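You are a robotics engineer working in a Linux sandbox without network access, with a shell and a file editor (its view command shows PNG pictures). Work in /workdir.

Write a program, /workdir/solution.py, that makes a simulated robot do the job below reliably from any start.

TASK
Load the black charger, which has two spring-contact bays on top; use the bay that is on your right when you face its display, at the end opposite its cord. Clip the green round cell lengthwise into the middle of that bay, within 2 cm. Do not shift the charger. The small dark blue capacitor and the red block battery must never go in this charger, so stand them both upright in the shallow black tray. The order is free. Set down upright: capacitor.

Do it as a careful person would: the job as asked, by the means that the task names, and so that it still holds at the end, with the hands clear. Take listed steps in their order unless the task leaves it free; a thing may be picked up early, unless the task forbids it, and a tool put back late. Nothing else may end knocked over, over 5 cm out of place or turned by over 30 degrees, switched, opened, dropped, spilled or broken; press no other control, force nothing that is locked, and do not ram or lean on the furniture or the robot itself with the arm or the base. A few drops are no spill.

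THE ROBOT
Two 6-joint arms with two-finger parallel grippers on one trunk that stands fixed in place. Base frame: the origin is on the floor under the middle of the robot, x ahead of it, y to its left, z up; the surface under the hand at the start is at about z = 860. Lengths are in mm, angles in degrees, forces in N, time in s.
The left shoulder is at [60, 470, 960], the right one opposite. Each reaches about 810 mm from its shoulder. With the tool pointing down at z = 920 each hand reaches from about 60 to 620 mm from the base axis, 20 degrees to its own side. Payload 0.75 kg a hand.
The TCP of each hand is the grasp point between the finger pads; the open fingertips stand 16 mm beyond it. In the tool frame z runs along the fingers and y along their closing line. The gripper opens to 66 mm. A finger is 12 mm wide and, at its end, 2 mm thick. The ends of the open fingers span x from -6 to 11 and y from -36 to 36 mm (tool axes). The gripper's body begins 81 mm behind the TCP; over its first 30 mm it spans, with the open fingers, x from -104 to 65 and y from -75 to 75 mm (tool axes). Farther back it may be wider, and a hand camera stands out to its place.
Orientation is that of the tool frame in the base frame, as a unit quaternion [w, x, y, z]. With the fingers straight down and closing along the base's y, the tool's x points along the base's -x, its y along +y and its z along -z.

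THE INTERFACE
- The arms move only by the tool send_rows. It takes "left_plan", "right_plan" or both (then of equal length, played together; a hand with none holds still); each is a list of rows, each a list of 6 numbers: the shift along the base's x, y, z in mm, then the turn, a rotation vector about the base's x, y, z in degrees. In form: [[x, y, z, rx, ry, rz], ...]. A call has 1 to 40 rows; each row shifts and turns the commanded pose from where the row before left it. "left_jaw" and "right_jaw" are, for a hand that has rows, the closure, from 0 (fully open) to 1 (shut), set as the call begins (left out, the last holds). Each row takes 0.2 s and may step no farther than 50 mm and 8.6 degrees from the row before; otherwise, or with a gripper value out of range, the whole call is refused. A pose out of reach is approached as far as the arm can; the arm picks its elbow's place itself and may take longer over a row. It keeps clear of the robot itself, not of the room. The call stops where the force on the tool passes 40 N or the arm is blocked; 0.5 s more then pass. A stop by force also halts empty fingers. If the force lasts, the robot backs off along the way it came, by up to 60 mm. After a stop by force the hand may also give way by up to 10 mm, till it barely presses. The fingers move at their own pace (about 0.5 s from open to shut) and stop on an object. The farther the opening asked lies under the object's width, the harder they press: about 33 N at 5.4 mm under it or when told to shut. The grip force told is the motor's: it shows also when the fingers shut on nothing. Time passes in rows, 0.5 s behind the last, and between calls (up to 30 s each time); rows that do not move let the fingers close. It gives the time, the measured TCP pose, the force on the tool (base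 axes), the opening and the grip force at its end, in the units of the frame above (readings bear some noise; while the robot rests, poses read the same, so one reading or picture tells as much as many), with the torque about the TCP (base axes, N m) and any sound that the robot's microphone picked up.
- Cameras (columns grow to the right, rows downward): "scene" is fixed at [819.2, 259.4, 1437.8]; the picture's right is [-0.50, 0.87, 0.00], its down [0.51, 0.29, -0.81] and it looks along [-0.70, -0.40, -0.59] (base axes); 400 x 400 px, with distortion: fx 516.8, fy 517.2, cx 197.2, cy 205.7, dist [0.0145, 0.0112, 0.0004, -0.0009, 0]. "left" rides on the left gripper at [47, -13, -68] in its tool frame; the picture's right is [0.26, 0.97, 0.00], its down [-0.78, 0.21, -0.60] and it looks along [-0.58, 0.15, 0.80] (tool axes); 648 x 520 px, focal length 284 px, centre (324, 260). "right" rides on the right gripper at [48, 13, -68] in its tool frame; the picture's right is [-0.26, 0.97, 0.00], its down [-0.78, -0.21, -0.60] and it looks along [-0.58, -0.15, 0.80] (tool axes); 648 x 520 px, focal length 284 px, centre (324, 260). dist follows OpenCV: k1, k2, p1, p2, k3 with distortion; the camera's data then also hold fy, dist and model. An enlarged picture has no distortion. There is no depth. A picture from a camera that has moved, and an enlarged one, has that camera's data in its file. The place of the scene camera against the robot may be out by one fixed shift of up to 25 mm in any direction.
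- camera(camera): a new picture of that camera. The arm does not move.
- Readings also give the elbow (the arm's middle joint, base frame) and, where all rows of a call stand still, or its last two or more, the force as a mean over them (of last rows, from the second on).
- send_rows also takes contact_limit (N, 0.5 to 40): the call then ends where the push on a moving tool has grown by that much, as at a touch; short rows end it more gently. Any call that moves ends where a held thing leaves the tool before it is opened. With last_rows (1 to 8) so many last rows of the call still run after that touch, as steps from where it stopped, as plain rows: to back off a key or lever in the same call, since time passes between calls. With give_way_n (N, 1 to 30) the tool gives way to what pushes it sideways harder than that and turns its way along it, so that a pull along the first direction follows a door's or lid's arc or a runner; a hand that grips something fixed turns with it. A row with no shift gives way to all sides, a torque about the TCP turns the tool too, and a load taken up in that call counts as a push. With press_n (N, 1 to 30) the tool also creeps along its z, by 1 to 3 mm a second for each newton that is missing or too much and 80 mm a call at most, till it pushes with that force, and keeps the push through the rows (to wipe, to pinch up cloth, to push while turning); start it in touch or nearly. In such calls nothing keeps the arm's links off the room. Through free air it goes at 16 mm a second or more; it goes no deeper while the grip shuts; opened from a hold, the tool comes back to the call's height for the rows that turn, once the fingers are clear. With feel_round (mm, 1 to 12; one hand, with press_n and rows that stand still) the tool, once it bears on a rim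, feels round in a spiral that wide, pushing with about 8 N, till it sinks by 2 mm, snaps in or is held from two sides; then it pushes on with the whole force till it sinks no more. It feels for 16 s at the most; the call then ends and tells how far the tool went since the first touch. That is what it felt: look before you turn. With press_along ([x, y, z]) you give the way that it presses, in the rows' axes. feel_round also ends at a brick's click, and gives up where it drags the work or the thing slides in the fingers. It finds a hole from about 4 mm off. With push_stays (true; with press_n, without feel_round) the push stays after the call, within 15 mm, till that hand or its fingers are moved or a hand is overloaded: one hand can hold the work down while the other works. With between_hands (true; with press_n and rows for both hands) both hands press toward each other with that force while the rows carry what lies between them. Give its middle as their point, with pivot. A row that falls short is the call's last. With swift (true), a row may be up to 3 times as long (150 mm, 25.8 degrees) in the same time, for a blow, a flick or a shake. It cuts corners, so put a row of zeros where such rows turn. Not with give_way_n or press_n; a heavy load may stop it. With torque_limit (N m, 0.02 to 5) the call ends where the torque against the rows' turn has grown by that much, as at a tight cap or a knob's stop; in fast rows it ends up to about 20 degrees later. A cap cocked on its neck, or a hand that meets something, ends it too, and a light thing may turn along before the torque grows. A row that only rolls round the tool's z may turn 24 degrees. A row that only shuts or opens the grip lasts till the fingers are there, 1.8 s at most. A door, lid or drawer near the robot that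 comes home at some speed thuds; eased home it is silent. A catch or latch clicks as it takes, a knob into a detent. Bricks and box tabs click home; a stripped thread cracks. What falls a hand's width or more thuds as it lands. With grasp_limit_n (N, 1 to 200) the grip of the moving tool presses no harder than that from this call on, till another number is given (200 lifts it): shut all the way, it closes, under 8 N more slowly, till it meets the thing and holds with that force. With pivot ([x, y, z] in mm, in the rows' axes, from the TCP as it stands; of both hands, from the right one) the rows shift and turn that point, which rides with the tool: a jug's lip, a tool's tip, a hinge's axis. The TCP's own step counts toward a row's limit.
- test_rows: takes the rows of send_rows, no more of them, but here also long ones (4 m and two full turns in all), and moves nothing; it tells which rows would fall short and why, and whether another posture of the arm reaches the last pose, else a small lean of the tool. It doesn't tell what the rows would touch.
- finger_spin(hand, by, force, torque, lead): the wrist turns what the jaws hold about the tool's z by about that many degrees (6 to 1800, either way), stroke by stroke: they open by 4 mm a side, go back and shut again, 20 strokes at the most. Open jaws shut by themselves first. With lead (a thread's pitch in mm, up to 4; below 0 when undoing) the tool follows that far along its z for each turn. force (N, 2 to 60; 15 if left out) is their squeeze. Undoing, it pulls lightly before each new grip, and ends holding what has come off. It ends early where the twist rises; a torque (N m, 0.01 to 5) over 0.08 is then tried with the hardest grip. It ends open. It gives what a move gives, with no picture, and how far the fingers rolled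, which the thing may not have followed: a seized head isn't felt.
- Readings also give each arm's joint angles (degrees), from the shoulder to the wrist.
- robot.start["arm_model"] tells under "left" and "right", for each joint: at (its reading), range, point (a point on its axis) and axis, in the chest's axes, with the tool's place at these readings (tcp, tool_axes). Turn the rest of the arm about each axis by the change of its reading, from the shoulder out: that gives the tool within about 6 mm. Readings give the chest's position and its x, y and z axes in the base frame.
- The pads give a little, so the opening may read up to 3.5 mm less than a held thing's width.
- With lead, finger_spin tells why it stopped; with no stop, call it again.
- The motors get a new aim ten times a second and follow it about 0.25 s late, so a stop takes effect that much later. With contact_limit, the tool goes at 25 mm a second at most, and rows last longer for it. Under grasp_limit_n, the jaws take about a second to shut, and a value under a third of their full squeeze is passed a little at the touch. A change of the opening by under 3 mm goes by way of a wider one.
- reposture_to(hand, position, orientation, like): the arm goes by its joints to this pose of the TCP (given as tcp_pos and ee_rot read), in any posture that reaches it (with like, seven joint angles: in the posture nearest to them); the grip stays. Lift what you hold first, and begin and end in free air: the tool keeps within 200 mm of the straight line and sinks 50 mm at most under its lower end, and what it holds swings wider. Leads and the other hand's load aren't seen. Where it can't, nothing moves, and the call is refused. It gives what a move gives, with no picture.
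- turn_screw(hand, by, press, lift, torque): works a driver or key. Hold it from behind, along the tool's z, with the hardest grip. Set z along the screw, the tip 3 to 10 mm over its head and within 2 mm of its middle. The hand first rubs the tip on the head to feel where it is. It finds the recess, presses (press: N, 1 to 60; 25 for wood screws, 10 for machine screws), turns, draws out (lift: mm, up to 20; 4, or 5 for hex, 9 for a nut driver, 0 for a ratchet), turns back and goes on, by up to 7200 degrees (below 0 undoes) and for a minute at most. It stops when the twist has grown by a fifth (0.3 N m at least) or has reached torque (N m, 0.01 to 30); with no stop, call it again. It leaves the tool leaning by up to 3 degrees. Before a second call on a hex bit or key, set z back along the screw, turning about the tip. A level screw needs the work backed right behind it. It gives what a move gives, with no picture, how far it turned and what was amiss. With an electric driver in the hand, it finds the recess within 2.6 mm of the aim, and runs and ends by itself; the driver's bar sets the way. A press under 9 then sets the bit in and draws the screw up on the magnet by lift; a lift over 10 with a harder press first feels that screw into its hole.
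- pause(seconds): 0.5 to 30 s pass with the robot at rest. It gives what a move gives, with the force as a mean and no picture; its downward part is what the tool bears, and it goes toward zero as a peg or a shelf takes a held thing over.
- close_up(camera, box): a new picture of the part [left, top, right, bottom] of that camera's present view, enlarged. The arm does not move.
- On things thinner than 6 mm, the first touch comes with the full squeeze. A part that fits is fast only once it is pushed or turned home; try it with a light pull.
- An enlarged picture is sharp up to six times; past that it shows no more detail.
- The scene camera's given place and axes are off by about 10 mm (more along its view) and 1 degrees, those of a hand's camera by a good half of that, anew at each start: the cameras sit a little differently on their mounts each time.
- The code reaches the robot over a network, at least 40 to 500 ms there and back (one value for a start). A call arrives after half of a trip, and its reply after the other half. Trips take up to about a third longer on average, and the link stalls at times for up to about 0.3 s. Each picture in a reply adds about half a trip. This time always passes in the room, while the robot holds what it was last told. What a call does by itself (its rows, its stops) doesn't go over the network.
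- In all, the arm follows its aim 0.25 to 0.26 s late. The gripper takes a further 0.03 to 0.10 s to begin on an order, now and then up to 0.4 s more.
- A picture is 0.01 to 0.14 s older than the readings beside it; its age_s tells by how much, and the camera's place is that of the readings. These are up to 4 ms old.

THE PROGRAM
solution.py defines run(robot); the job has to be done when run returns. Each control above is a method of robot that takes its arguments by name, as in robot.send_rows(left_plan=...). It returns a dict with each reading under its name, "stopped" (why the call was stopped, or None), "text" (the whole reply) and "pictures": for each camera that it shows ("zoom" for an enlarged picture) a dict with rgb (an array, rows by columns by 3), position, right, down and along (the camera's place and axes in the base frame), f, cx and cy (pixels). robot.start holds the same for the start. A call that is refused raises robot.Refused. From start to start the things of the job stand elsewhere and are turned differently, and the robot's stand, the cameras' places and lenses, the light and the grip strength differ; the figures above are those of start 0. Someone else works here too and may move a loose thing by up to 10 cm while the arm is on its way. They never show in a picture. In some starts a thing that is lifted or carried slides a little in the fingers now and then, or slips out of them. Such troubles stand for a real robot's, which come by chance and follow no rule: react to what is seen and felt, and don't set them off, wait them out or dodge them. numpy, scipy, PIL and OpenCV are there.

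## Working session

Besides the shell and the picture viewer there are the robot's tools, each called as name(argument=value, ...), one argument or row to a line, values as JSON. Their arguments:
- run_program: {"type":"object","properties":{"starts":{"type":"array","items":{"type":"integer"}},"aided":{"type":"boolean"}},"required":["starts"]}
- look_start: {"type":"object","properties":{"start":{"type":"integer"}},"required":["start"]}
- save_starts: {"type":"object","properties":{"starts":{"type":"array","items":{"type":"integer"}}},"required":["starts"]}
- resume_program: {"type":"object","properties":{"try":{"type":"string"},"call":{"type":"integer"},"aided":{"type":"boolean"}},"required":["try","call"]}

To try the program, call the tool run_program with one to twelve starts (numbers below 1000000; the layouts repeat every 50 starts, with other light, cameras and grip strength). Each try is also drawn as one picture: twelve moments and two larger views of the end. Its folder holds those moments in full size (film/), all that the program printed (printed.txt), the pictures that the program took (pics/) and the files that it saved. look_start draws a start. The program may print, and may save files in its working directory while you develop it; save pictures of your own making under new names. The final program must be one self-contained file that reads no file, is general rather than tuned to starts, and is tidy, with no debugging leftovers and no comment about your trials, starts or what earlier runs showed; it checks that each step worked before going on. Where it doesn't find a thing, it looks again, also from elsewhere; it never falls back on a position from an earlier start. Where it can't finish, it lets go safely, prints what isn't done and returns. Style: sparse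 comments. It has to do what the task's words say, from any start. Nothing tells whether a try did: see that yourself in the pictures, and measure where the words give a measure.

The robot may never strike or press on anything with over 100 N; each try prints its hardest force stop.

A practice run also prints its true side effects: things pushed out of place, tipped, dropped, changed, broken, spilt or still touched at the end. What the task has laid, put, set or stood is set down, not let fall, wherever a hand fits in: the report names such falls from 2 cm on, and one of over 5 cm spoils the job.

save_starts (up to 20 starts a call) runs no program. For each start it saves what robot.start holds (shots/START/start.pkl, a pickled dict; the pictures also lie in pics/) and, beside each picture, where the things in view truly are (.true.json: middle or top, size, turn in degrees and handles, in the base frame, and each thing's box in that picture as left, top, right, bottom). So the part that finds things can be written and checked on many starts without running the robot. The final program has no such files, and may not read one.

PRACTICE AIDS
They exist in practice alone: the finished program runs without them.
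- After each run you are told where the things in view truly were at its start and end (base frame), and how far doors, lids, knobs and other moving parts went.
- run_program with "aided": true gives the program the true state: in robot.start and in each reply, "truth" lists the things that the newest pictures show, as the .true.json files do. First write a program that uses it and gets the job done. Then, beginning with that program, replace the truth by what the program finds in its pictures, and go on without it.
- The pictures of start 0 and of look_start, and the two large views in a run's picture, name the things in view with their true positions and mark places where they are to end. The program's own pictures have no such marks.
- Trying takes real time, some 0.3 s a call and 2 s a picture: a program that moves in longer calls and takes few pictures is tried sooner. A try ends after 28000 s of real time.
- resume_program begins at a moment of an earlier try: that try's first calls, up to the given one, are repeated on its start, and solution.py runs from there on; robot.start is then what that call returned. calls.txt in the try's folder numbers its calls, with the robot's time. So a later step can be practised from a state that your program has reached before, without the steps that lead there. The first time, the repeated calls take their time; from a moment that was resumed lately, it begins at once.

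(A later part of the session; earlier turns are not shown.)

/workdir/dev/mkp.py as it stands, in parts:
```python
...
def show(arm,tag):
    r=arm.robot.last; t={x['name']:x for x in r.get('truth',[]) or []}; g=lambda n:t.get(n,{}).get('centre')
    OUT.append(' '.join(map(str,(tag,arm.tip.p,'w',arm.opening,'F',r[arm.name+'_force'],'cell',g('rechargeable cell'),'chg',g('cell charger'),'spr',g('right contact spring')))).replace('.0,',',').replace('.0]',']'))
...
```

```bash
cd /workdir && cat src/60_room.py; cat dev/show.py; cat dev/sl.sh
```

```text
# ---------------------------------------------------------------- looking and calibrating

CRUISE = TABLE + 100


def finger_edges(opening):
    samples = []
    for side in (1, -1):
        near, ridge, far, _, _, ridge_top, far_top, _ = finger(opening, side, 32)
        inside = (ridge_top + far_top) / 2
        samples += along(near, far, "dark", inside, 1.0, 1.5)
        samples += along(ridge, ridge_top, "dark", inside, 2) + along(far, far_top, "dark", inside, 2)
    return samples


class Clutter:
    """How high anything may stand at each place: what no picture has shown to be air over the bare bench."""

    corner, step, levels = np.array([140, -580]), 4, np.array([3, 9, 16, 24, 32, 40, 48])

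    def __init__(self):
        self.points = np.stack([level_grid(self.corner, (640, 580), TABLE + z, self.step) for z in self.levels])
        self.empty = np.zeros(self.points.shape[:3], bool)

    def carve(self, view):
        bare = cv2.morphologyEx(np.uint8(view.mask("bench")), cv2.MORPH_CLOSE, np.ones((3, 3), np.uint8))
        bare = cv2.erode(bare * (view.hidden == 0), cv2.getStructuringElement(cv2.MORPH_ELLIPSE, (13, 13)))
        self.empty |= view.sample(bare, view.project(np.vstack(self.points)), 0).reshape(self.empty.shape) > 0.5

    def heights(self, boxes):
        """The map, without the places that known boxes account for."""
        heights = (~self.empty * (self.levels[:, None, None] + 4.0)).max(axis=0)
        for box in boxes:
            heights[box.distance(self.points[0] * [1, 1, 0] + Z * (box.top - 1)) < 8] = 0
        return heights

    def read(self, heights, points):
        cells = np.int32((points[..., :2] - self.corner) / self.step + 0.5)
        cells = np.clip(cells, 0, np.array(heights.shape[::-1]) - 1)
        return heights[cells[..., 1], cells[..., 0]]


class Room:
    """The cameras, and one Kalman filter for the arms' joint errors and the places of charger and tray."""

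    def __init__(self, robot):
        self.robot = robot
        self.arms = [Arm(robot, name) for name in HANDS]
        self.charger, self.tray = Charger(), Tray()
        self.state = np.zeros(30)
        for arm, first in zip(self.arms, (0, 12)):
            arm.slot = slice(first, first + 12)
            arm.errors = self.state[arm.slot]
        for fixture, first in ((self.charger, 24), (self.tray, 27)):
            fixture.slot = slice(first, first + 3)
            fixture.place = self.state[fixture.slot]
        self.table = {name: table_colour(picture["rgb"]) for name, picture in robot.start["pictures"].items()}
        self.things, self.busy = [Battery(), Capacitor(), Cell()], None
        self.forget()

    def forget(self):
        self.state[:], self.clutter, self.uncarved = 0, Clutter(), []
        self.doubt = np.diag(np.square([1.3, 1.3, 1.3, 3, 3, 3, 1.5, 1.5, 1.5, 0.5, 0.5, 0.5] * 2 + [200] * 6))
        self.charger.known = self.tray.known = False
        for thing in self.things:
            thing.pose, thing.approaches = None, []

    def look(self, arm=None, box=None, at_load=False):
        name = arm.name if arm else "scene"
        if box is None:
            picture = self.robot.camera(camera=name)["pictures"][name]
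        else:
            picture = self.robot.close_up(camera=name, box=box)["pictures"]["zoom"]
        if self.table[name] is None:
            self.table[name] = table_colour(picture["rgb"])
        table = 170 * TABLE_TINT if self.table[name] is None else self.table[name]
        view = View(picture, arm.tip @ arm.mount if arm else camera_pose(picture), table)
        view.arm = arm
        if arm:
            view.q = arm.q
            for side, part in itertools.product((1, -1), (finger, knuckle)):
                view.hide(arm.tip(part(arm.opening, side)), view.f / 110)
            if arm.load and not at_load:
                view.hide(arm.tip(arm.held(arm.load.body)), view.f / 50)
            self.uncarved += [view] * (box is None)
        return view

    def zoom(self, view, points, margin, at_load=False):
        pixels = view.project(points)
        low, high = pixels.min(axis=0), pixels.max(axis=0)
        share = np.clip(((high - low + 2 * margin * view.scale(points.mean(axis=0))) / view.size).max(), 1 / 6, 1)
        half = share * view.size / 2
        middle = np.clip((low + high) / 2, half, view.size - half)
        return self.look(view.arm, [int(round(v)) for v in np.r_[middle - half, middle + half]], at_load)

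    def nearest_arm(self, point):
        return min(self.arms, key=lambda arm: np.linalg.norm(point - arm.shoulder) - 40 * (arm is self.busy))

    def travel(self, arm, goal):
        """Takes a hand to a pose by way of the free air, once the other is out of the way. An empty hand opens."""
        if self.busy not in (None, arm):
            self.park(self.busy)
        self.busy = arm
        tip, goals = arm.tip, []
        if np.linalg.norm((goal.p - tip.p)[:2]) > 15 or np.linalg.norm(tip.step_to(goal)[3:]) > 15:
            goals = [arm.above(pose, CRUISE - pose.p[2]) for pose in (tip, goal) if pose.p[2] < CRUISE - 15]
        goals = [pose for pose in goals if arm.solve(pose) is not None]
        arm.move(*goals, goal, **({} if arm.load else arm.jaw(FULL_OPENING)))

    def park(self, arm):
        self.travel(arm, Pose((250, 380 * arm.sign, CRUISE + 70), DOWN))
        self.busy = None

    def vantage(self, arm, point, yaw, distance=200.0):
        hinge = unit(np.cross(point - arm.shoulder, Z))
        for lean, change in itertools.product((0, 10, 20, 30, 40, 50), (0, 20)):
            rotation = turn(hinge * lean) @ turn(Z * (yaw + change)) @ DOWN
            pose = Pose(point - rotation @ (arm.mount.p + distance * unit([-0.26, 0.09 * arm.sign, 0.96])), rotation)
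            pose.p[2] = max(pose.p[2], CRUISE - 10)
            if arm.posture(pose.p, rotation)[0] < LONGEST_STRETCH - 15 and arm.solve(pose) is not None:
                return pose
        return None

    def align_camera(self, arm):
        """Finds the camera's true place on the hand from the outline of the fingers."""
        for y, yaw in ((400, 0), (330, -50), (200, 40), (120, -90)):
            self.travel(arm, Pose((240, y * arm.sign, CRUISE), turn(Z * yaw * arm.sign) @ DOWN))
            fingers, doubt, shares = Pose(), np.diag(np.square([8, 8, 8, 0.7, 0.7, 0.7])), []
            for opening, reaches in ((FULL_OPENING, [16, 10, 5, 2, 1]), (24, [3, 2, 1, 0.6])):
                if opening < FULL_OPENING:
                    arm.grip(opening, rows=3)
                view, edges = self.look(arm), finger_edges(arm.opening)
                self.uncarved.pop()
                view.pose, view.hidden[:] = arm.mount, 0
                fit = fit_edges(view, fingers, lambda eye: edges, doubt, reaches)
                fingers, doubt = fit.pose, np.linalg.inv(np.linalg.inv(doubt) + fit.information)
                shares.append(fit.share)
            if min(shares) > 0.75:
                arm.mount = fingers.inverse() @ arm.mount
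                return
        raise Trouble(f"the {arm.name} camera doesn't show its fingers clearly")

    def slack(self, arm, point):
        """The doubt (mm, degrees) that an arm's unknown errors leave in the pose of something seen at a point."""
        if arm is None:
            return np.array([20, 20, 15, 1.5, 1.5, 1.5])
        seen = arm.tip.inverse() @ Pose(point)
        steps = [Pose(point).step_to(arm.tip_at(arm.q, arm.errors + d) @ seen) for d in 0.1 * np.eye(12)]
        slopes = np.transpose(steps) / 0.1
        return np.sqrt(np.diag(slopes @ self.doubt[arm.slot, arm.slot] @ slopes.T))

    def learn(self, fixture, view, fit):
        """Takes a sighting into the filter; tells whether it agreed with a level thing on the bench.

        Only a full view may give the fixture a new place."""
        arm, seen = view.arm, view.pose.inverse() @ fit.pose
        weight = fit.information @ np.linalg.inv(np.eye(6) + np.diag(fixture.blur ** 2) @ fit.information)

        def miss(state):
            return fixture.pose_at(state[fixture.slot]).step_to(arm.tip_at(view.q, state[arm.slot]) @ arm.mount @ seen)

        for moved in [False] * fixture.known + [True] * (fit.count > fixture.least_count):
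            start, doubt = self.state.copy(), self.doubt.copy()
            if moved:
                start[fixture.slot] = *fit.pose.p[:2], heading(fit.pose.R[:, 0])
                doubt[fixture.slot], doubt[:, fixture.slot] = 0, 0
                doubt[fixture.slot, fixture.slot] = 200 ** 2 * np.eye(3)
            state, prior = start.copy(), np.linalg.inv(doubt)
            for _ in range(4):
                error = miss(state)
                slopes = np.array([miss(state + d) - error for d in 0.01 * np.eye(30)]).T / 0.01
                information = prior + slopes.T @ weight @ slopes
                state -= np.linalg.solve(information, slopes.T @ weight @ error + prior @ (state - start))
            surprise = miss(state) @ weight @ miss(state) + (state - start) @ prior @ (state - start)
            if surprise < (40 if fit.share > 0.8 else 15):
                self.state[:], self.doubt, fixture.known = state, np.linalg.inv(information), True
                return True
        return False

    def unsettle(self, fixture):
        self.doubt[fixture.slot, fixture.slot] += np.eye(3)

    def candidates(self, fixture, view):
        """Where a fixture may be in a view. The other one looks much like it, so its place is left out."""
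        other = self.tray if fixture is self.charger else self.charger
        return [pose for pose in fixture.search(view) if not other.covers(pose.p, 35)][:3]

    def sight(self, arm, fixture, expected):
        """Measures a fixture from where the hand is; tells whether it was seen near the expected point."""
        view = self.look(arm)
        spots = [fixture.pose] * fixture.known
        spots += [pose for pose in self.candidates(fixture, view) if np.linalg.norm(pose.p - expected) < 140]
        for spot in spots[:3]:
            close = self.zoom(view, spot(fixture.body), 22)
            fits = [fixture.fit(close, guess, self.slack(arm, spot.p)) for guess in fixture.guesses(close, spot)]
            for fit in sorted(fits, key=lambda fit: -fit.count):
                pinned = np.linalg.eigvalsh(fit.information[:2, :2])[0] > 2 and fit.count > fixture.least_count / 2
                if pinned and fit.share > fixture.least_share and self.learn(fixture, close, fit):
                    return True
        return False

    def view_fixture(self, arm, fixture, point, yaw, distance=200.0):
        pose = self.vantage(arm, point, yaw * arm.sign, distance)
        if pose is None:
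            return False
        self.travel(arm, pose)
        return self.sight(arm, fixture, point)

    def find_fixture(self, arm, fixture):
        hints = [fixture.pose] * fixture.known + self.candidates(fixture, self.look())
        sweep = [fixture.pose_at((x, y * arm.sign, 0)) for y in (0, 150, 300, -150) for x in (440, 300)]
        for hint in hints + sweep:
            if any(self.view_fixture(arm, fixture, hint.p, yaw, 230) for yaw in ((0, -60) if hint in hints else (0,))):
                return
        raise Trouble(f"the {fixture.name} wasn't found")

    def calibrate(self):
        left, right = self.arms
        self.forget()
        self.busy = right
        for arm, near, far in ((left, self.charger, self.tray), (right, self.tray, self.charger)):
            self.align_camera(arm)
            self.find_fixture(arm, near)
            for yaw, distance in ((65, 210), (-90, 185)):
                self.view_fixture(arm, near, near.pose.p, yaw, distance)
            hints = [far.pose] if far.known else self.candidates(far, self.look())[:1]
            for hint in hints:
                self.view_fixture(arm, far, hint.p, -60, 280)

    def heights(self):
        while self.uncarved:
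            view = self.uncarved.pop()
            view.pose = view.arm.tip_at(view.q) @ view.arm.mount
            self.clutter.carve(view)
        known = [Box(thing.pose, thing.low, thing.high) for thing in self.things if thing.pose is not None]
        return self.clutter.heights(known + [self.charger.box, self.tray.box])

    def floors(self, view, pixel):
        on_deck = self.charger.covers(view.on_level(pixel, self.charger.floor + 7), 8)
        in_tray = self.tray.covers(view.on_level(pixel, self.tray.floor + 12), 5)
        return [self.tray.floor if in_tray else TABLE] + [self.charger.floor, self.charger.floor - 5] * bool(on_deck)

    def by_wall(self, point):
        return any(fixture.covers(point, 28) and not fixture.covers(point, -inside)
                   for fixture, inside in ((self.tray, 26), (self.charger, 0)))

    def patches(self, thing, view, anywhere):
        """Where a thing may be in a view, as sets of points; those near its last known place come first."""
        patches = [view.on_level(pixels, TABLE + 12) for pixels in thing.blobs(view)]
        if thing.pose is None:
            return patches
        gaps = [np.linalg.norm(patch.mean(axis=0) - thing.pose.p) for patch in patches]
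        last = [thing.pose(thing.body)] if min(gaps, default=99) > 30 and view.sees(thing.pose.p)[0] else []
        near = [patch for patch, gap in zip(patches, gaps) if gap < 140]
        return last + near + [patch for patch, gap in zip(patches, gaps) if gap >= 140 and anywhere]

    def spot(self, arm, thing, view=None, anywhere=True):
        """Looks for a thing from where a camera is, and notes its pose; at a new place it has to show whole."""
        view = view or self.look(arm)
        for patch in self.patches(thing, view, anywhere)[:4]:
            close, point = self.zoom(view, patch, 20), patch.mean(axis=0)
            blobs, middle = thing.blobs(close), close.project(point)
            if not blobs:
                continue
            blob = min(blobs, key=lambda blob: np.linalg.norm(blob - middle, axis=1).mean())
            floors, slack, likely = self.floors(close, blob.mean(axis=0)), self.slack(arm, point), []
            if self.charger.floor in floors:
                slack = slack + [0, 0, 3, 8, 8, 0]
                if isinstance(thing, Cell):
                    likely = [self.charger.in_bay(*rest) for rest in ((0, 0), (5.5, 14), (3.5, -7))]
            may_lean = self.by_wall(close.on_level(blob.mean(axis=0), TABLE + 22))
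            pose = thing.match(close, blob, floors, slack, likely, may_lean)
            if pose and (close.shows_whole(blob) or thing.pose and np.linalg.norm(pose.p - thing.pose.p) < 30):
                thing.pose = pose
                return True
        return False

    def spot_others(self, arm, thing, view):
        for other in self.things:
            if other is not thing:
                self.spot(arm, other, view, anywhere=False)

    def search(self, thing):
        """Looks for a thing with a hand's camera: from where it is, from over the likeliest place, then all over."""
        if self.busy and self.spot(self.busy, thing):
            return
        self.spot(None, thing)
        points = [np.array([x, y, TABLE]) for y in (60, 220, -100, 380, -260, -420) for x in (290, 450)]
        if thing.pose is not None:
            points = [thing.pose.p] + sorted(points, key=lambda point: np.linalg.norm(point - thing.pose.p))
        for yaw, point in itertools.product((0, -80), points):
            arm = self.nearest_arm(point)
            pose = self.vantage(arm, point, yaw * arm.sign, 230)
            if pose is not None:
                self.travel(arm, pose)
                if self.spot(arm, thing):
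                    return
        thing.pose = None
        raise Trouble(f"the {thing.name} wasn't found")
exec(open('dev/env.py').read())
run=sorted(glob.glob('runs/%s*'%sys.argv[1]))[0]; R={r['n']:r for r in records(run)}
ims=[]
for n in map(int,sys.argv[2:]):
    im=gam(rgb(R[n]),0.7); im=cv2.resize(im,(648,520)); label(im,str(n)+R[n]['cam'][0]); ims.append(im)
grid(ims,3 if len(ims)>4 else 2,'pics/show.png',0.75 if len(ims)>4 else 1)
#!/bin/bash
awk -v A=$2 -v B=$3 '/^HOME/{if(p)print;next} {p=($2>=A && $2<=B)} p' runs/$1/notes.txt | grep -v "False$" | cut -c1-${4:-170}
```

```bash
cd /workdir && cat src/40_fixtures.py; sed -n 1,110p src/50_things.py
```

```text
# ---------------------------------------------------------------- charger and tray

class Fixture:
    """Something that stays level on the bench. Its frame lies in the middle of its top; `place` is x, y and heading."""

    def __init__(self):
        self.place, self.known = np.zeros(3), False
        self.body = box_corners((*-self.half, -self.height), (*self.half, 0))

    def pose_at(self, place):
        return Pose((place[0], place[1], TABLE + self.height), turn(Z * place[2]))

    @property
    def pose(self):
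        return self.pose_at(self.place)

    @property
    def box(self):
        return Box(self.pose, self.body[0], self.body[-1])

    def covers(self, point, margin=0.0):
        return self.known and np.all(np.abs(self.pose.inverse()(point)[:2]) < self.half + margin)

    def outline(self, eye):
        """Top or bottom edge of each side. A side seen at a glancing angle mirrors the bench, so its top edge shows."""
        samples, inside = [], self.top * Z - 8 * Z
        for normal, way in ((X, Y), (-X, Y), (Y, X), (-Y, X)):
            facing = unit(eye - normal * self.top) @ normal
            for corner, used in ((self.top, facing < 0.4), (self.foot, facing > 0.22)):
                middle = (normal + Z) * corner
                if used:
                    samples += along(middle - way * corner, middle + way * corner, "grey", inside, 4.0, self.radius)
        return samples

    def search(self, view):
        """Places where a grey patch of this size lies on the bench, the likeliest first."""
        grid = level_grid((140, -620), (720, 620), TABLE + self.height / 2, 4)
        evidence = (np.float32(view.mask("grey")) - view.mask("bench")) * (view.hidden == 0)
        evidence = view.sample(evidence, view.project(grid), 0)
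        patch = level_grid((-128, -128), (129, 129), 0, 4)
        scores = []
        for yaw in range(0, 180, 10):
            outside = (np.abs(patch @ turn(Z * yaw))[..., :2] - self.half).max(axis=-1)
            core, rim = outside < -2, (outside > 10) & (outside < 32)
            scores.append(cv2.filter2D(evidence, -1, np.float32(core / core.sum() - rim / rim.sum())))
        best, yaws, poses = np.max(scores, axis=0), 10 * np.argmax(scores, axis=0), []
        while len(poses) < 4 and best.max() > 0.7:
            index = np.unravel_index(best.argmax(), best.shape)
            poses.append(self.pose_at((*grid[index][:2], yaws[index])))
            best[np.linalg.norm(grid - grid[index], axis=-1) < 70] = 0
        return poses

    def fit(self, view, guess, slack):
        """`slack` is the doubt that the arm's errors leave in a pose seen there."""
        spread = np.minimum([14, 14, 14, 4, 4, 6], 1.5 * slack + [14, 14, 1, 0.4, 0.4, 6])
        roughs = [fit_edges(view, guess, self.rough_edges, spread, reaches) for reaches in ([14, 8, 5, 3], [4, 3])]
        fits = [fit_edges(view, rough.pose, self.edges, 2 * spread, [2.5, 1.5, 1, 0.6]) for rough in roughs]
        return max(fits, key=lambda fit: fit.count)


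class Tray(Fixture):
    name, half, height, floor = "tray", np.array([75.0, 55.0]), 22.0, TABLE + 3.8
    top, foot, radius = np.array([74.5, 54.5, -0.5]), np.array([74.0, 54.0, -20.0]), 10.0
    least_share, least_count, blur = 0.72, 45, np.array([1.2] * 3 + [0.8] * 3)

    def edges(self, eye):
        return self.outline(eye)

    rough_edges = edges

    def walls(self):
        ends = [Box(self.pose, (x - 2, -55, -22), (x + 2, 55, 0)) for x in (-73, 73)]
        return ends + [Box(self.pose, (-75, y - 2, -22), (75, y + 2, 0)) for y in (-53, 53)]

    def guesses(self, view, guess):
        flipped = self.known and guess.R[:, 0] @ self.pose.R[:, 0] < 0
        return [guess @ Pose(shift, turn(Z * 180 * flipped)) for shift in (0 * X, 24 * X, -24 * X, 24 * Y, -24 * Y)]


class Charger(Fixture):
    """The display faces its -y; the cord and the two plus marks are at its +y, so the right bay lies at +x."""

    name, half, height, floor = "charger", np.array([42.0, 48.0]), 42.5, TABLE + 42.5
    top, foot, radius = np.array([41.8, 47.7, -0.3]), np.array([41.4, 47.6, -38.0]), 4.0
    marks = np.array([[-17.5, 34.36, 0], [17.5, 34.36, 0]])
    least_share, least_count, blur = 0.65, 55, np.array([0.4] * 3 + [0.2] * 3)

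    def in_bay(self, rise, slope):
        """Pose of a cell in the right bay, plus to plus, raised above its seat and with its minus end sloping up."""
        return self.pose @ Pose((17.5, 0, 0.5 + rise), turn(-X * (90 + slope)))

    @property
    def seated(self):
        return self.in_bay(0, 0)

    def contacts(self):
        return [Box(self.pose, (x - 5, y - 2, 0), (x + 5, y + 2, 6)) for x in (-17.5, 17.5) for y in (-26, 26)]

    def deck_edges(self, eye):
        samples = []
        for mark, quarter in itertools.product(self.marks, range(4)):
            stroke, side = turn(Z * 90 * quarter)[:, :2].T
            for flank in (mark - 0.79 * side, mark + 0.79 * side):
                samples += along(flank + 1.1 * stroke, flank + 2.7 * stroke, "light", mark + 2 * stroke, 0.8, 0)
            samples.append((mark + 3.09 * stroke, side, "light", mark))
        for y, (left, right), side in itertools.product((-26.35, 26.35), ((-41, -27), (-8, 8), (27, 41)), (-0.5, 0.5)):
            if np.linalg.norm(eye - Y * y) < 150:
                inside = np.array([left, y + 20 * side, 0])
                samples += along((left, y + side, -0.1), (right, y + side, -0.1), "faint", inside, 4.0)
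        return samples

    def rough_edges(self, eye):
        """Without the display's side where that shows, since the display's frame looks like an outline."""
        return [sample for sample in self.outline(eye) if sample[0][1] > -47 or eye[1] > -47] + self.deck_edges(eye)

    def edges(self, eye):
        samples = self.outline(eye) + self.deck_edges(eye)
        for x, outward in ((-26.24, -1), (-8.7, 1), (8.7, -1), (26.24, 1)):
            if (eye[0] - x) * outward < -0.12 * eye[2]:
                samples += along((x, -23, -0.2), (x, 23, -0.2), "light", np.array([x + 9 * outward, 0, 0]), 4.0)
        return samples

    def guesses(self, view, guess):
        """Poses in which two white marks of the right size and spacing lie on a grey box."""
        size = int(1.6 * view.scale(guess.p)) * 2 + 3
        light = view.channel("light")
        ground = cv2.morphologyEx(light, cv2.MORPH_OPEN, np.ones((size, size), np.uint8))
        white = (light - ground > 0.3) & (light > 1.45 * ground) & (light > 0.7) & (np.abs(view.channel("red")) < 0.7)
        _, _, stats, centres = cv2.connectedComponentsWithStats(np.uint8(white & (view.hidden == 0)))
        grey = np.where(view.hidden, np.nan, view.mask("grey"))

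        def greyness(points):
            return np.nanmean(np.r_[0, view.sample(grey, view.project(points)[None])[0]])

        marks, hits = [], []
        for (_, _, width, height, area), centre in zip(stats[1:], centres[1:] + 0.5):
            point = view.on_level(centre, guess.p[2])
            scale = view.scale(point)
            right_size = 3 < max(width, height) / scale < 11 and 3 < area / scale ** 2 < 40
            if right_size and greyness(point + ring(6, 0)) > 0.75:
                marks.append(point)
        top = level_grid((-36, -42), (37, 43), 0, 12).reshape(-1, 3)
        for a, b in itertools.permutations(marks[:40], 2):
            if 30 < np.linalg.norm(b - a) < 40:
                middle = (a + b) / 2
                pose = Pose(middle, turn(Z * heading(b - a))) @ Pose(-self.marks.mean(axis=0))
                if greyness(pose(top)) > 0.8:
                    body, grown = (view.silhouette(pose(self.body), margin * view.scale(middle)) for margin in (0, 8))
                    hits.append((np.nanmean(grey[body > 0]) - np.nanmean(np.r_[1, grey[grown > body]]), pose))
        poses = [pose for _, pose in sorted(hits, key=lambda hit: -hit[0])]
        if not self.known:
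            return poses[:4]
        kept = Pose(guess.p, self.pose.R)
        shifts = sorted((seen - mark for seen in marks for mark in kept(self.marks)), key=np.linalg.norm)
        poses = [pose for pose in poses if pose.R[:, 1] @ kept.R[:, 1] > 0.5][:2]
        return poses + [kept] + [kept.moved(shift) for shift in shifts[:2] if np.linalg.norm(shift) < 15]


# ---------------------------------------------------------------- the three loose things

LYING = turn(Y * 90)
STRADDLE = 8.0


class Thing:
    """Its z runs from its foot to its silver end. `paint` is its coloured body, `metal` what stands out of that,
    and `bare` are points, with their normals, that don't have its colour."""

    def __init__(self):
        self.pose, self.relays, self.approaches = None, 0, []
        self.presses, self.felt_home, self.clipped, self.set_down = 0, False, False, False

    @property
    def upright(self):
        return self.pose.R[2, 2] > 0.95

    def bottom(self, pose):
        return pose(np.vstack([self.paint, self.metal]))[:, 2].min()

    @property
    def body(self):
        return box_corners(self.low, self.high)

    def edges(self, eye):
        return outline(self.paint, eye, self.channel, 1.5)

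    def blobs(self, view):
        """Pixels of each patch of its colour that has about its size, the best match first."""
        mask = np.uint8(view.mask(self.colour) & (view.hidden == 0))
        gap = int(1.5 * view.scale(view.on_level(view.size / 2, TABLE))) * 2 + 1
        _, labels, stats, centres = cv2.connectedComponentsWithStats(cv2.dilate(mask, np.ones((gap, gap), np.uint8)))
        found = []
        for label in np.argsort(-stats[1:, 4])[:60] + 1:
            pixels = np.float32(np.argwhere((labels == label) & (mask > 0))[:, ::-1] + 0.5)
            point = view.on_level(centres[label], TABLE + 10)
            share = cv2.contourArea(cv2.convexHull(pixels)) / view.scale(point) ** 2 / self.area
            if len(pixels) > 8 and 0.12 < share < 4 and 130 < point[0] < 600 and abs(point[1]) < 600:
                found.append((abs(np.log(share)), pixels))
        return [pixels for _, pixels in sorted(found, key=lambda blob: blob[0])]

    def shine(self, view, pose):
        """How well the parts without its colour show as such; 0 where none is in sight."""
        points, normals = pose(self.bare[:, :3]), self.bare[:, 3:] @ pose.R.T
        points = points[(np.sum(unit(view.pose.p - points) * normals, axis=1) > 0.33) & view.sees(points)]
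        if len(points) < 2:
            return 0.0
        colours = view.sample(view.rgb, view.project(points)[None], 1)
        bare = coloured("pale", colours) if isinstance(self, Cell) else ~coloured(self.colour, colours)
        return 2 * np.mean(bare) - 0.9

    def glitter(self, view, pose):
        """How much fine detail shows where its metal stands out; 0 where that is out of sight."""
        scale = view.scale(pose.p)
        metal, body = (view.silhouette(pose(part)) for part in (self.metal, self.paint))
        rim, in_front = np.ones((int(scale) * 2 + 1,) * 2, np.uint8), (view.pose.p - pose.p) @ pose.R[:, 2] > 0
        metal = (metal > 0) & (cv2.dilate(body | view.hidden, rim) <= cv2.erode(body, rim) * in_front)
        busy = np.sum(view.detail[metal] > 0.02) / max(metal.sum(), 1)
        return (2 * min(busy / self.detail, 1) - 1) * min(metal.sum() / scale ** 2 / 40, 1)

    def match(self, view, pixels, floors, slack, likely=(), may_lean=False):
        """The resting pose that best explains a patch of its colour, or None; `likely` poses are always tried."""
        shown = cv2.fillConvexPoly(np.zeros_like(view.hidden), cv2.convexHull(np.int32(pixels)), 1)
        clear = view.hidden[::3, ::3] == 0
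        shown = (shown[::3, ::3] > 0) & clear
        middle = 3 * np.argwhere(shown).mean(axis=0)[::-1]

        def drawn(pose):
            return (view.silhouette(pose(self.paint))[::3, ::3] > 0) & clear

        def overlap(pose):
            body = drawn(pose)
            return np.sum(body & shown) / np.sum(body | shown)

        def centred(rotation, level):
            pose = Pose(view.on_level(middle, level), rotation)
            body = np.argwhere(drawn(pose))
            return pose.moved(pose.p - view.on_level(3 * body.mean(axis=0)[::-1], level)) if len(body) else pose

        def likeliest(rests, levels):
            poses = [centred(turn(Z * yaw) @ rest, level - self.bottom(Pose(R=rest)))
                     for level in levels for rest, yaws in rests for yaw in yaws]
            return sorted(poses, key=lambda pose: -overlap(pose) - 0.05 * self.shine(view, pose))[:6]

        slopes = [(turn(Y * tilt) @ rest, yaws) for rest, yaws in self.rests if abs(rest[2, 2]) < 0.5
                  for tilt in (-50, -28, 28, 50)]
        leaning = likeliest(slopes, floors[:1]) if may_lean else []
        results = []
        for guess in likeliest(self.rests, floors) + [centred(pose.R, pose.p[2]) for pose in likely] + leaning:
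            leans = guess in leaning
            spread = slack * [0, 0, 1, 1, 1, 0] + ([5, 5, 2, 10, 10, 15] if leans else [5, 5, 1, 0.3, 0.3, 15])
            fit = fit_edges(view, guess, self.edges, spread, [4, 2.5, 1.5, 1])
            pose = fit.pose
            fits = fit.share > 0.6 + 0.15 * leans and fit.count > 12 and overlap(pose) > 0.5
            if fits and view.sees(pose(self.paint)).mean() > 0.6:
                expected = sum(np.linalg.norm(pose.p - other.p) < 8 and pose.R[:, 2] @ other.R[:, 2] > 0.9
                               for other in [*likely, self.pose] if other)
                signs = self.shine(view, pose) + self.glitter(view, pose) + expected - leans
                results.append((overlap(pose) + fit.share + 0.15 * signs, pose))
        return max(results, key=lambda result: result[0], default=(0, None))[1]


class Grasp:
    """The tip's pose in a thing's frame: `swing` from end-on, and `depth` past the point `level` on its axis."""

    def __init__(self, swing, level, depth, width, spare, spin=0, roll=0, cost=0.0):
        rotation = turn(Z * spin) @ turn(Y * swing) @ DOWN @ turn(Z * roll)
```

```bash
cd /workdir && ls runs/040_start46/pics | grep -E "^(2[0-9][0-9]|3[0-9][0-9]).*png" | tr '\n' ' '; python3 - <<'E'
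import cv2, numpy as np
ns=[224,244,246,254,255,273,275,282,285,296,299,301,315,317,320,322,336,338]
import glob
ims=[]
for n in ns:
    f=glob.glob('runs/040_start46/pics/%03d_*.png'%n)
    if not f: continue
    im=cv2.imread(f[0]); im=cv2.resize(im,(432,346)); im=np.uint8(255*(im/255)**0.7)
    cv2.putText(im,f[0].split('/')[-1][:-4],(5,22),0,0.7,(0,255,255),2); ims.append(im)
while len(ims)%4: ims.append(np.zeros_like(ims[0]))
cv2.imwrite('pics/show.png',np.vstack([np.hstack(ims[i:i+4]) for i in range(0,len(ims),4)]))
E
```

```text
204_right.png 205_zoom.png 206_right.png 207_zoom.png 208_right.png 209_scene.png 210_zoom.png 212_right.png 213_zoom.png 217_left.png 218_zoom.png 220_left.png 221_zoom.png 225_left.png 226_zoom.png 229_left.png 230_zoom.png 231_left.png 232_zoom.png 240_left.png 241_zoom.png 242_left.png 243_zoom.png 245_left.png 246_zoom.png 248_left.png 249_zoom.png 269_left.png 270_zoom.png 271_left.png 272_zoom.png 273_left.png 274_zoom.png 275_left.png 276_zoom.png 279_left.png 280_zoom.png 281_left.png 282_zoom.png 300_left.png 301_zoom.png 302_left.png 303_zoom.png 304_left.png 305_zoom.png 306_left.png 307_zoom.png 310_left.png 311_zoom.png 313_left.png 314_zoom.png 315_zoom.png 316_zoom.png 318_left.png 319_zoom.png 325_left.png 326_zoom.png 328_left.png 329_zoom.png 330_left.png 331_zoom.png 332_zoom.png 333_zoom.png 334_zoom.png 335_zoom.png 336_zoom.png 344_left.png 345_zoom.png 346_left.png 348_zoom.png 350_left.png 351_zoom.png 352_left.png 353_zoom.png 367_left.png 368_zoom.png 369_left.png 370_zoom.png 371_left.png 372_zoom.png 373_left.png 374_zoom.png 377_right.png 378_zoom.png 379_right.png 380_zoom.png 381_right.png 382_zoom.png 383_right.png 384_zoom.png 388_left.png 389_zoom.png 390_left.png 391_zoom.png 
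```

View /workdir/pics/show.png

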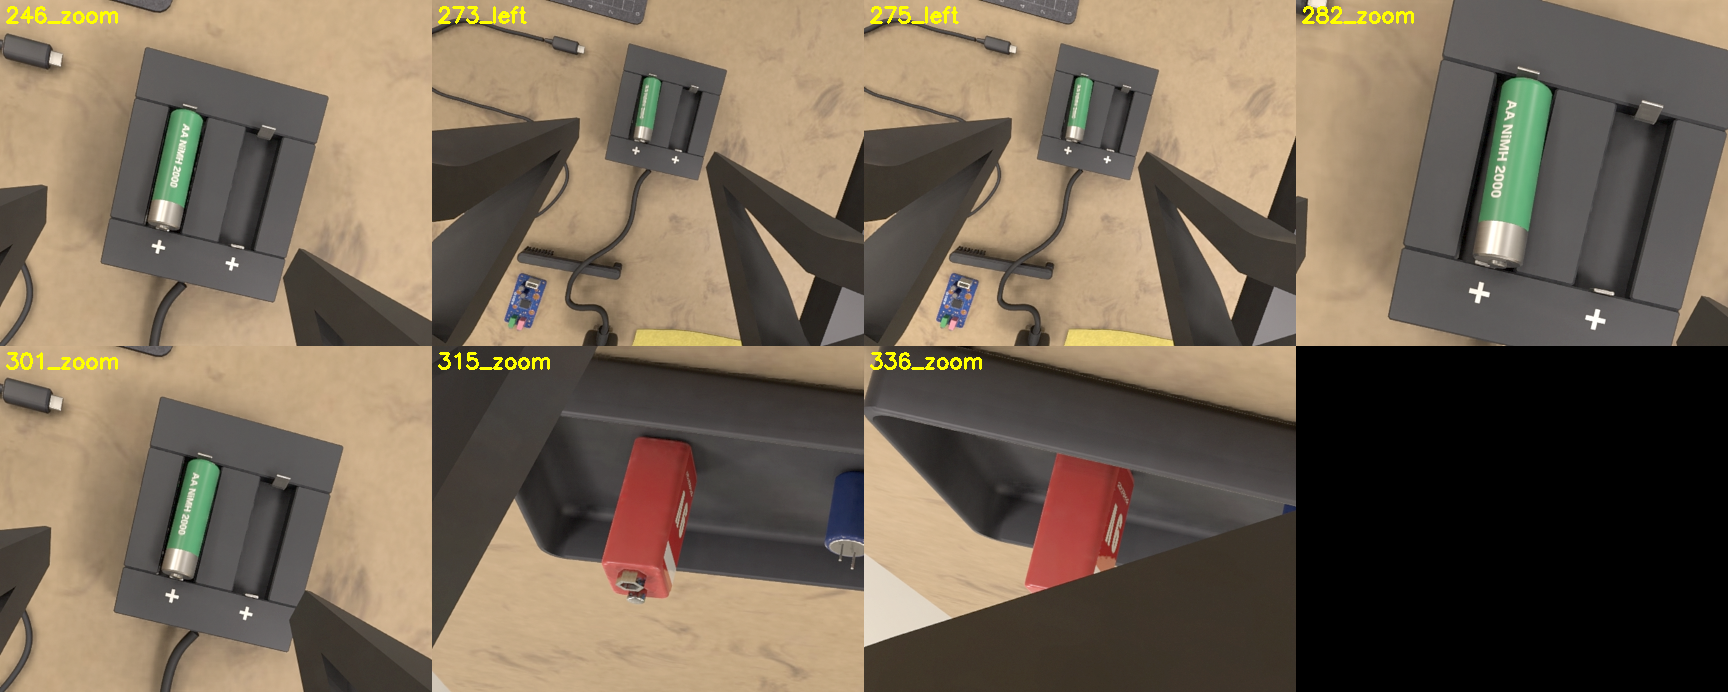

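```bash
cd /workdir && python3 - <<'E'
import cv2, numpy as np
ns=[241,243,246,249,270,272,280,282,301,303,326,329,345,348,351,353,368,370,389,391]
import glob
ims=[]
for n in ns:
    f=glob.glob('runs/040_start46/pics/%03d_*.png'%n)
    if not f: continue
    im=cv2.imread(f[0]); im=cv2.resize(im,(432,346)); im=np.uint8(255*(im/255)**0.7)
    cv2.putText(im,f[0].split('/')[-1][:-4],(5,22),0,0.7,(0,255,255),2); ims.append(im)
while len(ims)%4: ims.append(np.zeros_like(ims[0]))
cv2.imwrite('pics/show.png',np.vstack([np.hstack(ims[i:i+4]) for i in range(0,len(ims),4)]))
E
bash dev/sl.sh 041_start46 0 1000 150 | grep -n -i -E "lay|press|push|take|charger" | tail -60; cat dev/p1.py
```

```text
2:learn 9 left charger share 0.99 164 miss [471.8  62.3  -5.8   0.8   4.7   1.3] surprise 2.5 True [498.5  56.8   0.7]
3:learn 12 left charger share 0.99 142 miss [ 0.7 -1.2  0.3 -0.1  0.1 -0.1] surprise 0.6 True [498.8  56.8   0.5]
4:learn 15 left charger share 0.98 159 miss [-0.1 -0.8 -0.2 -0.2  0.3 -0. ] surprise 1.1 True [500.2  57.2   0.8]
9:learn 37 right charger share 0.80 148 miss [-29.7   4.4   1.1  -0.5  -1.    2.3] surprise 4.8 True [489.1  46.4  -0.7]
90:learn 203 left charger share 0.99 68 miss [-0.4  0.3 -1.   0.1 -0.6  0.1] surprise 1.9 True [487.2  47.2  -0.5]
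93:LAY 209 model [17.5  1.8 10.5] true [18.  2. 31.] [901.0, 928.0]
96:learn 214 left charger share 0.99 132 miss [ 0.3 -0.4 -0.7 -0.3 -0.3  0.2] surprise 1.7 True [487.3  46.9  -0.4]
98:PRESS 216 left [504.   42.4 911.2] y86 p29 r-4 stretch 551
99:learn 219 left charger share 0.99 131 miss [ 0.3  0.1 -0.1 -0.1 -0.2  0. ] surprise 0.5 True [487.1  47.   -0.4]
102:push 224 [-0. -1. -4.] [502.5  56.7 914.8] [-10.8   8.5   3.1] w 7.7 1.3 true [17.  1. 23.]
103:push 225 [-0.  -1.7 -7. ] [502.6  54.9 914.2] [ 2.7 -0.3  9.9] w 8.4 2.8 true [17.  1. 23.]
104:push 226 [ -0.   -2.5 -10. ] [502.2  54.7 913.8] [ 3.8 -0.9 12.8] w 9.1 3.4 true [16.  1. 23.]
105:push 227 [ -0.   -3.2 -13. ] [502.   54.5 913.4] [ 0.2  2.8 14.3] w 9.5 4.5 true [16.  1. 23.]
106:push 228 [ -0.  -4. -16.] [501.7  54.7 913. ] [10.6 -4.8 20.8] w 9.8 5.4 true [16.  1. 23.]
107:push 229 [ -0.   -4.7 -19. ] [501.2  54.5 912.9] [ 7.  -2.  22.6] w 9.7 5.9 true [16.  1. 22.]
110:push 235 [ 0.  1. -4.] [503.6  27.5 910.7] [ 3.  -3.5  8.4] w 8.9 3.0 true [17.  1. 23.]
112:learn 240 left charger share 0.99 130 miss [-0.2  0.3 -0.2 -0.1 -0.1  0.1] surprise 0.3 True [487.   47.1  -0.3]
114:learn 244 left charger share 0.99 131 miss [ 0.3 -0.3 -0.1 -0.1 -0.2  0. ] surprise 0.9 True [487.1  47.   -0.3]
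116:PRESS 246 left [503.8  42.6 911.2] y86 p29 r-4 stretch 551
117:learn 249 left charger share 0.99 132 miss [-0.3  0.2 -0.7 -0.1  0.1 -0.1] surprise 2.2 True [487.2  46.9  -0.4]
120:push 255 [-0. -1. -4.] [501.8  55.6 914.7] [-2.5  2.8  5.8] w 8.7 0.8 true [16.  1. 23.]
121:push 256 [-0.  -1.7 -7. ] [502.   55.1 913.6] [-0.1  0.6  9.8] w 9.5 3.5 true [16.  1. 23.]
122:push 257 [ -0.   -2.5 -10. ] [501.7  54.7 913.6] [ 2.8 -0.1 12.7] w 9.1 4.2 true [16.  1. 23.]
123:push 258 [ -0.   -3.2 -13. ] [501.6  54.8 913.2] [17.  -8.3 20.7] w 9.4 5.2 true [16.  1. 23.]
124:push 259 [ -0.  -4. -16.] [501.3  54.4 913.2] [ 6.2  0.2 20. ] w 9.5 5.0 true [16.  1. 23.]
125:push 260 [ -0.   -4.7 -19. ] [500.8  54.4 913. ] [15.  -6.2 25.2] w 9.7 5.6 true [15.  1. 22.]
128:push 266 [ 0.  1. -4.] [502.8  27.6 910.6] [ 9.2 -7.8 11.2] w 8.9 3.0 true [16.  1. 23.]
130:learn 271 left charger share 0.99 128 miss [-0.4 -0.2 -0.1 -0.  -0.1  0.1] surprise 0.2 True [486.8  46.7  -0.3]
132:learn 275 left charger share 0.99 129 miss [ 0.  -0.5 -0.2 -0.1 -0.1  0. ] surprise 1.0 True [486.8  46.4  -0.3]
141:    ~ 287 CHARGER 481 49 883 yaw 0.0 tilt 0
143:    ~ 288 CHARGER 479 51 883 yaw 1.0 tilt 0
146:learn 293 left charger share 0.87 75 miss [-1.3  0.7  1.  -0.3 -0.3  1. ] surprise 5.4 True [486.1  47.4   0.5]
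150:LAY 302 model [18.1  3.6  8.1] true [18.  0. 27.] [896.0, 924.0]
152:learn 307 left charger share 0.82 103 miss [ 0.1  0.1 -0.4 -0.4 -0.1  0.1] surprise 1.9 True [486.1  47.6   0.6]
154:PRESS 309 left [502.9  43.4 911.2] y-92 p-29 r4 stretch 548
155:learn 312 left charger share 0.90 130 miss [-0.7  0.1 -0.2 -0.2  0.1 -0.1] surprise 1.8 True [485.5  47.7   0.5]
159:push 317 [-0.  1. -4.] [501.5  31.1 911.9] [ 3.4 -3.1  5.2] w 7.9 0.5 true [18.  1. 20.]
162:push 322 [ 0. -1. -4.] [502.7  57.2 910.4] [ 2.  -0.4  9. ] w 7.9 0.3 true [18.  1. 20.]
164:learn 327 left charger share 0.97 141 miss [-0.1 -0.5 -1.  -0.2 -0.  -0. ] surprise 3.7 True [485.2  47.6   0.5]
166:learn 331 left charger share 0.97 141 miss [ 0.  -0.4 -1.  -0.2  0.  -0. ] surprise 4.2 True [485.2  47.7   0.5]
175:learn 347 left charger share 0.92 152 miss [-0.5  1.7  0.6  0.2  0.2 -0.1] surprise 10.0 True [485.7  47.7   0.3]
import glob,re,sys,numpy as np
num=lambda s:np.array(re.findall(r'-?\d+\.?\d*',s),float)
for d in sorted(sum([glob.glob('runs/%s_*'%a) for a in sys.argv[1:]],[])):
    L=open(d+'/notes.txt').read().splitlines(); P=[]; out=[]
    for l in L:
        if l.startswith('PRESS'): out.append(l.split()[2][0]+' '+' '.join(l.split()[-5:-2])+' s'+l.split()[-1])
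        if l.startswith('LAY'): out.append('LAY%s'%num(l.split('model')[1].split('true')[0]))
        if l.startswith('push'): b=re.findall(r'\[(.*?)\]',l); P.append((num(b[0]),num(b[1]),num(b[3])))
        if 'CHARGER' in l: (P if P else out).append('C(%d,%d)'%tuple(num(l.split('CHARGER')[1])[:2]))
        if l.startswith('HOME'):
            h=num(re.findall(r'\[(.*?)\]',l)[0]); s=''
            for p in P:
                if isinstance(p,str): s+=' '+p; continue
                e=p[1]-h; s+=' %d:%.0f,%.0f,%.1f/%d'%(-p[0][2],e[0],e[1]*np.sign(p[0][1]),e[2],p[2][2]-20)
            out.append('{'+s+' }'); P=[]
    print(d[5:],*out)
```

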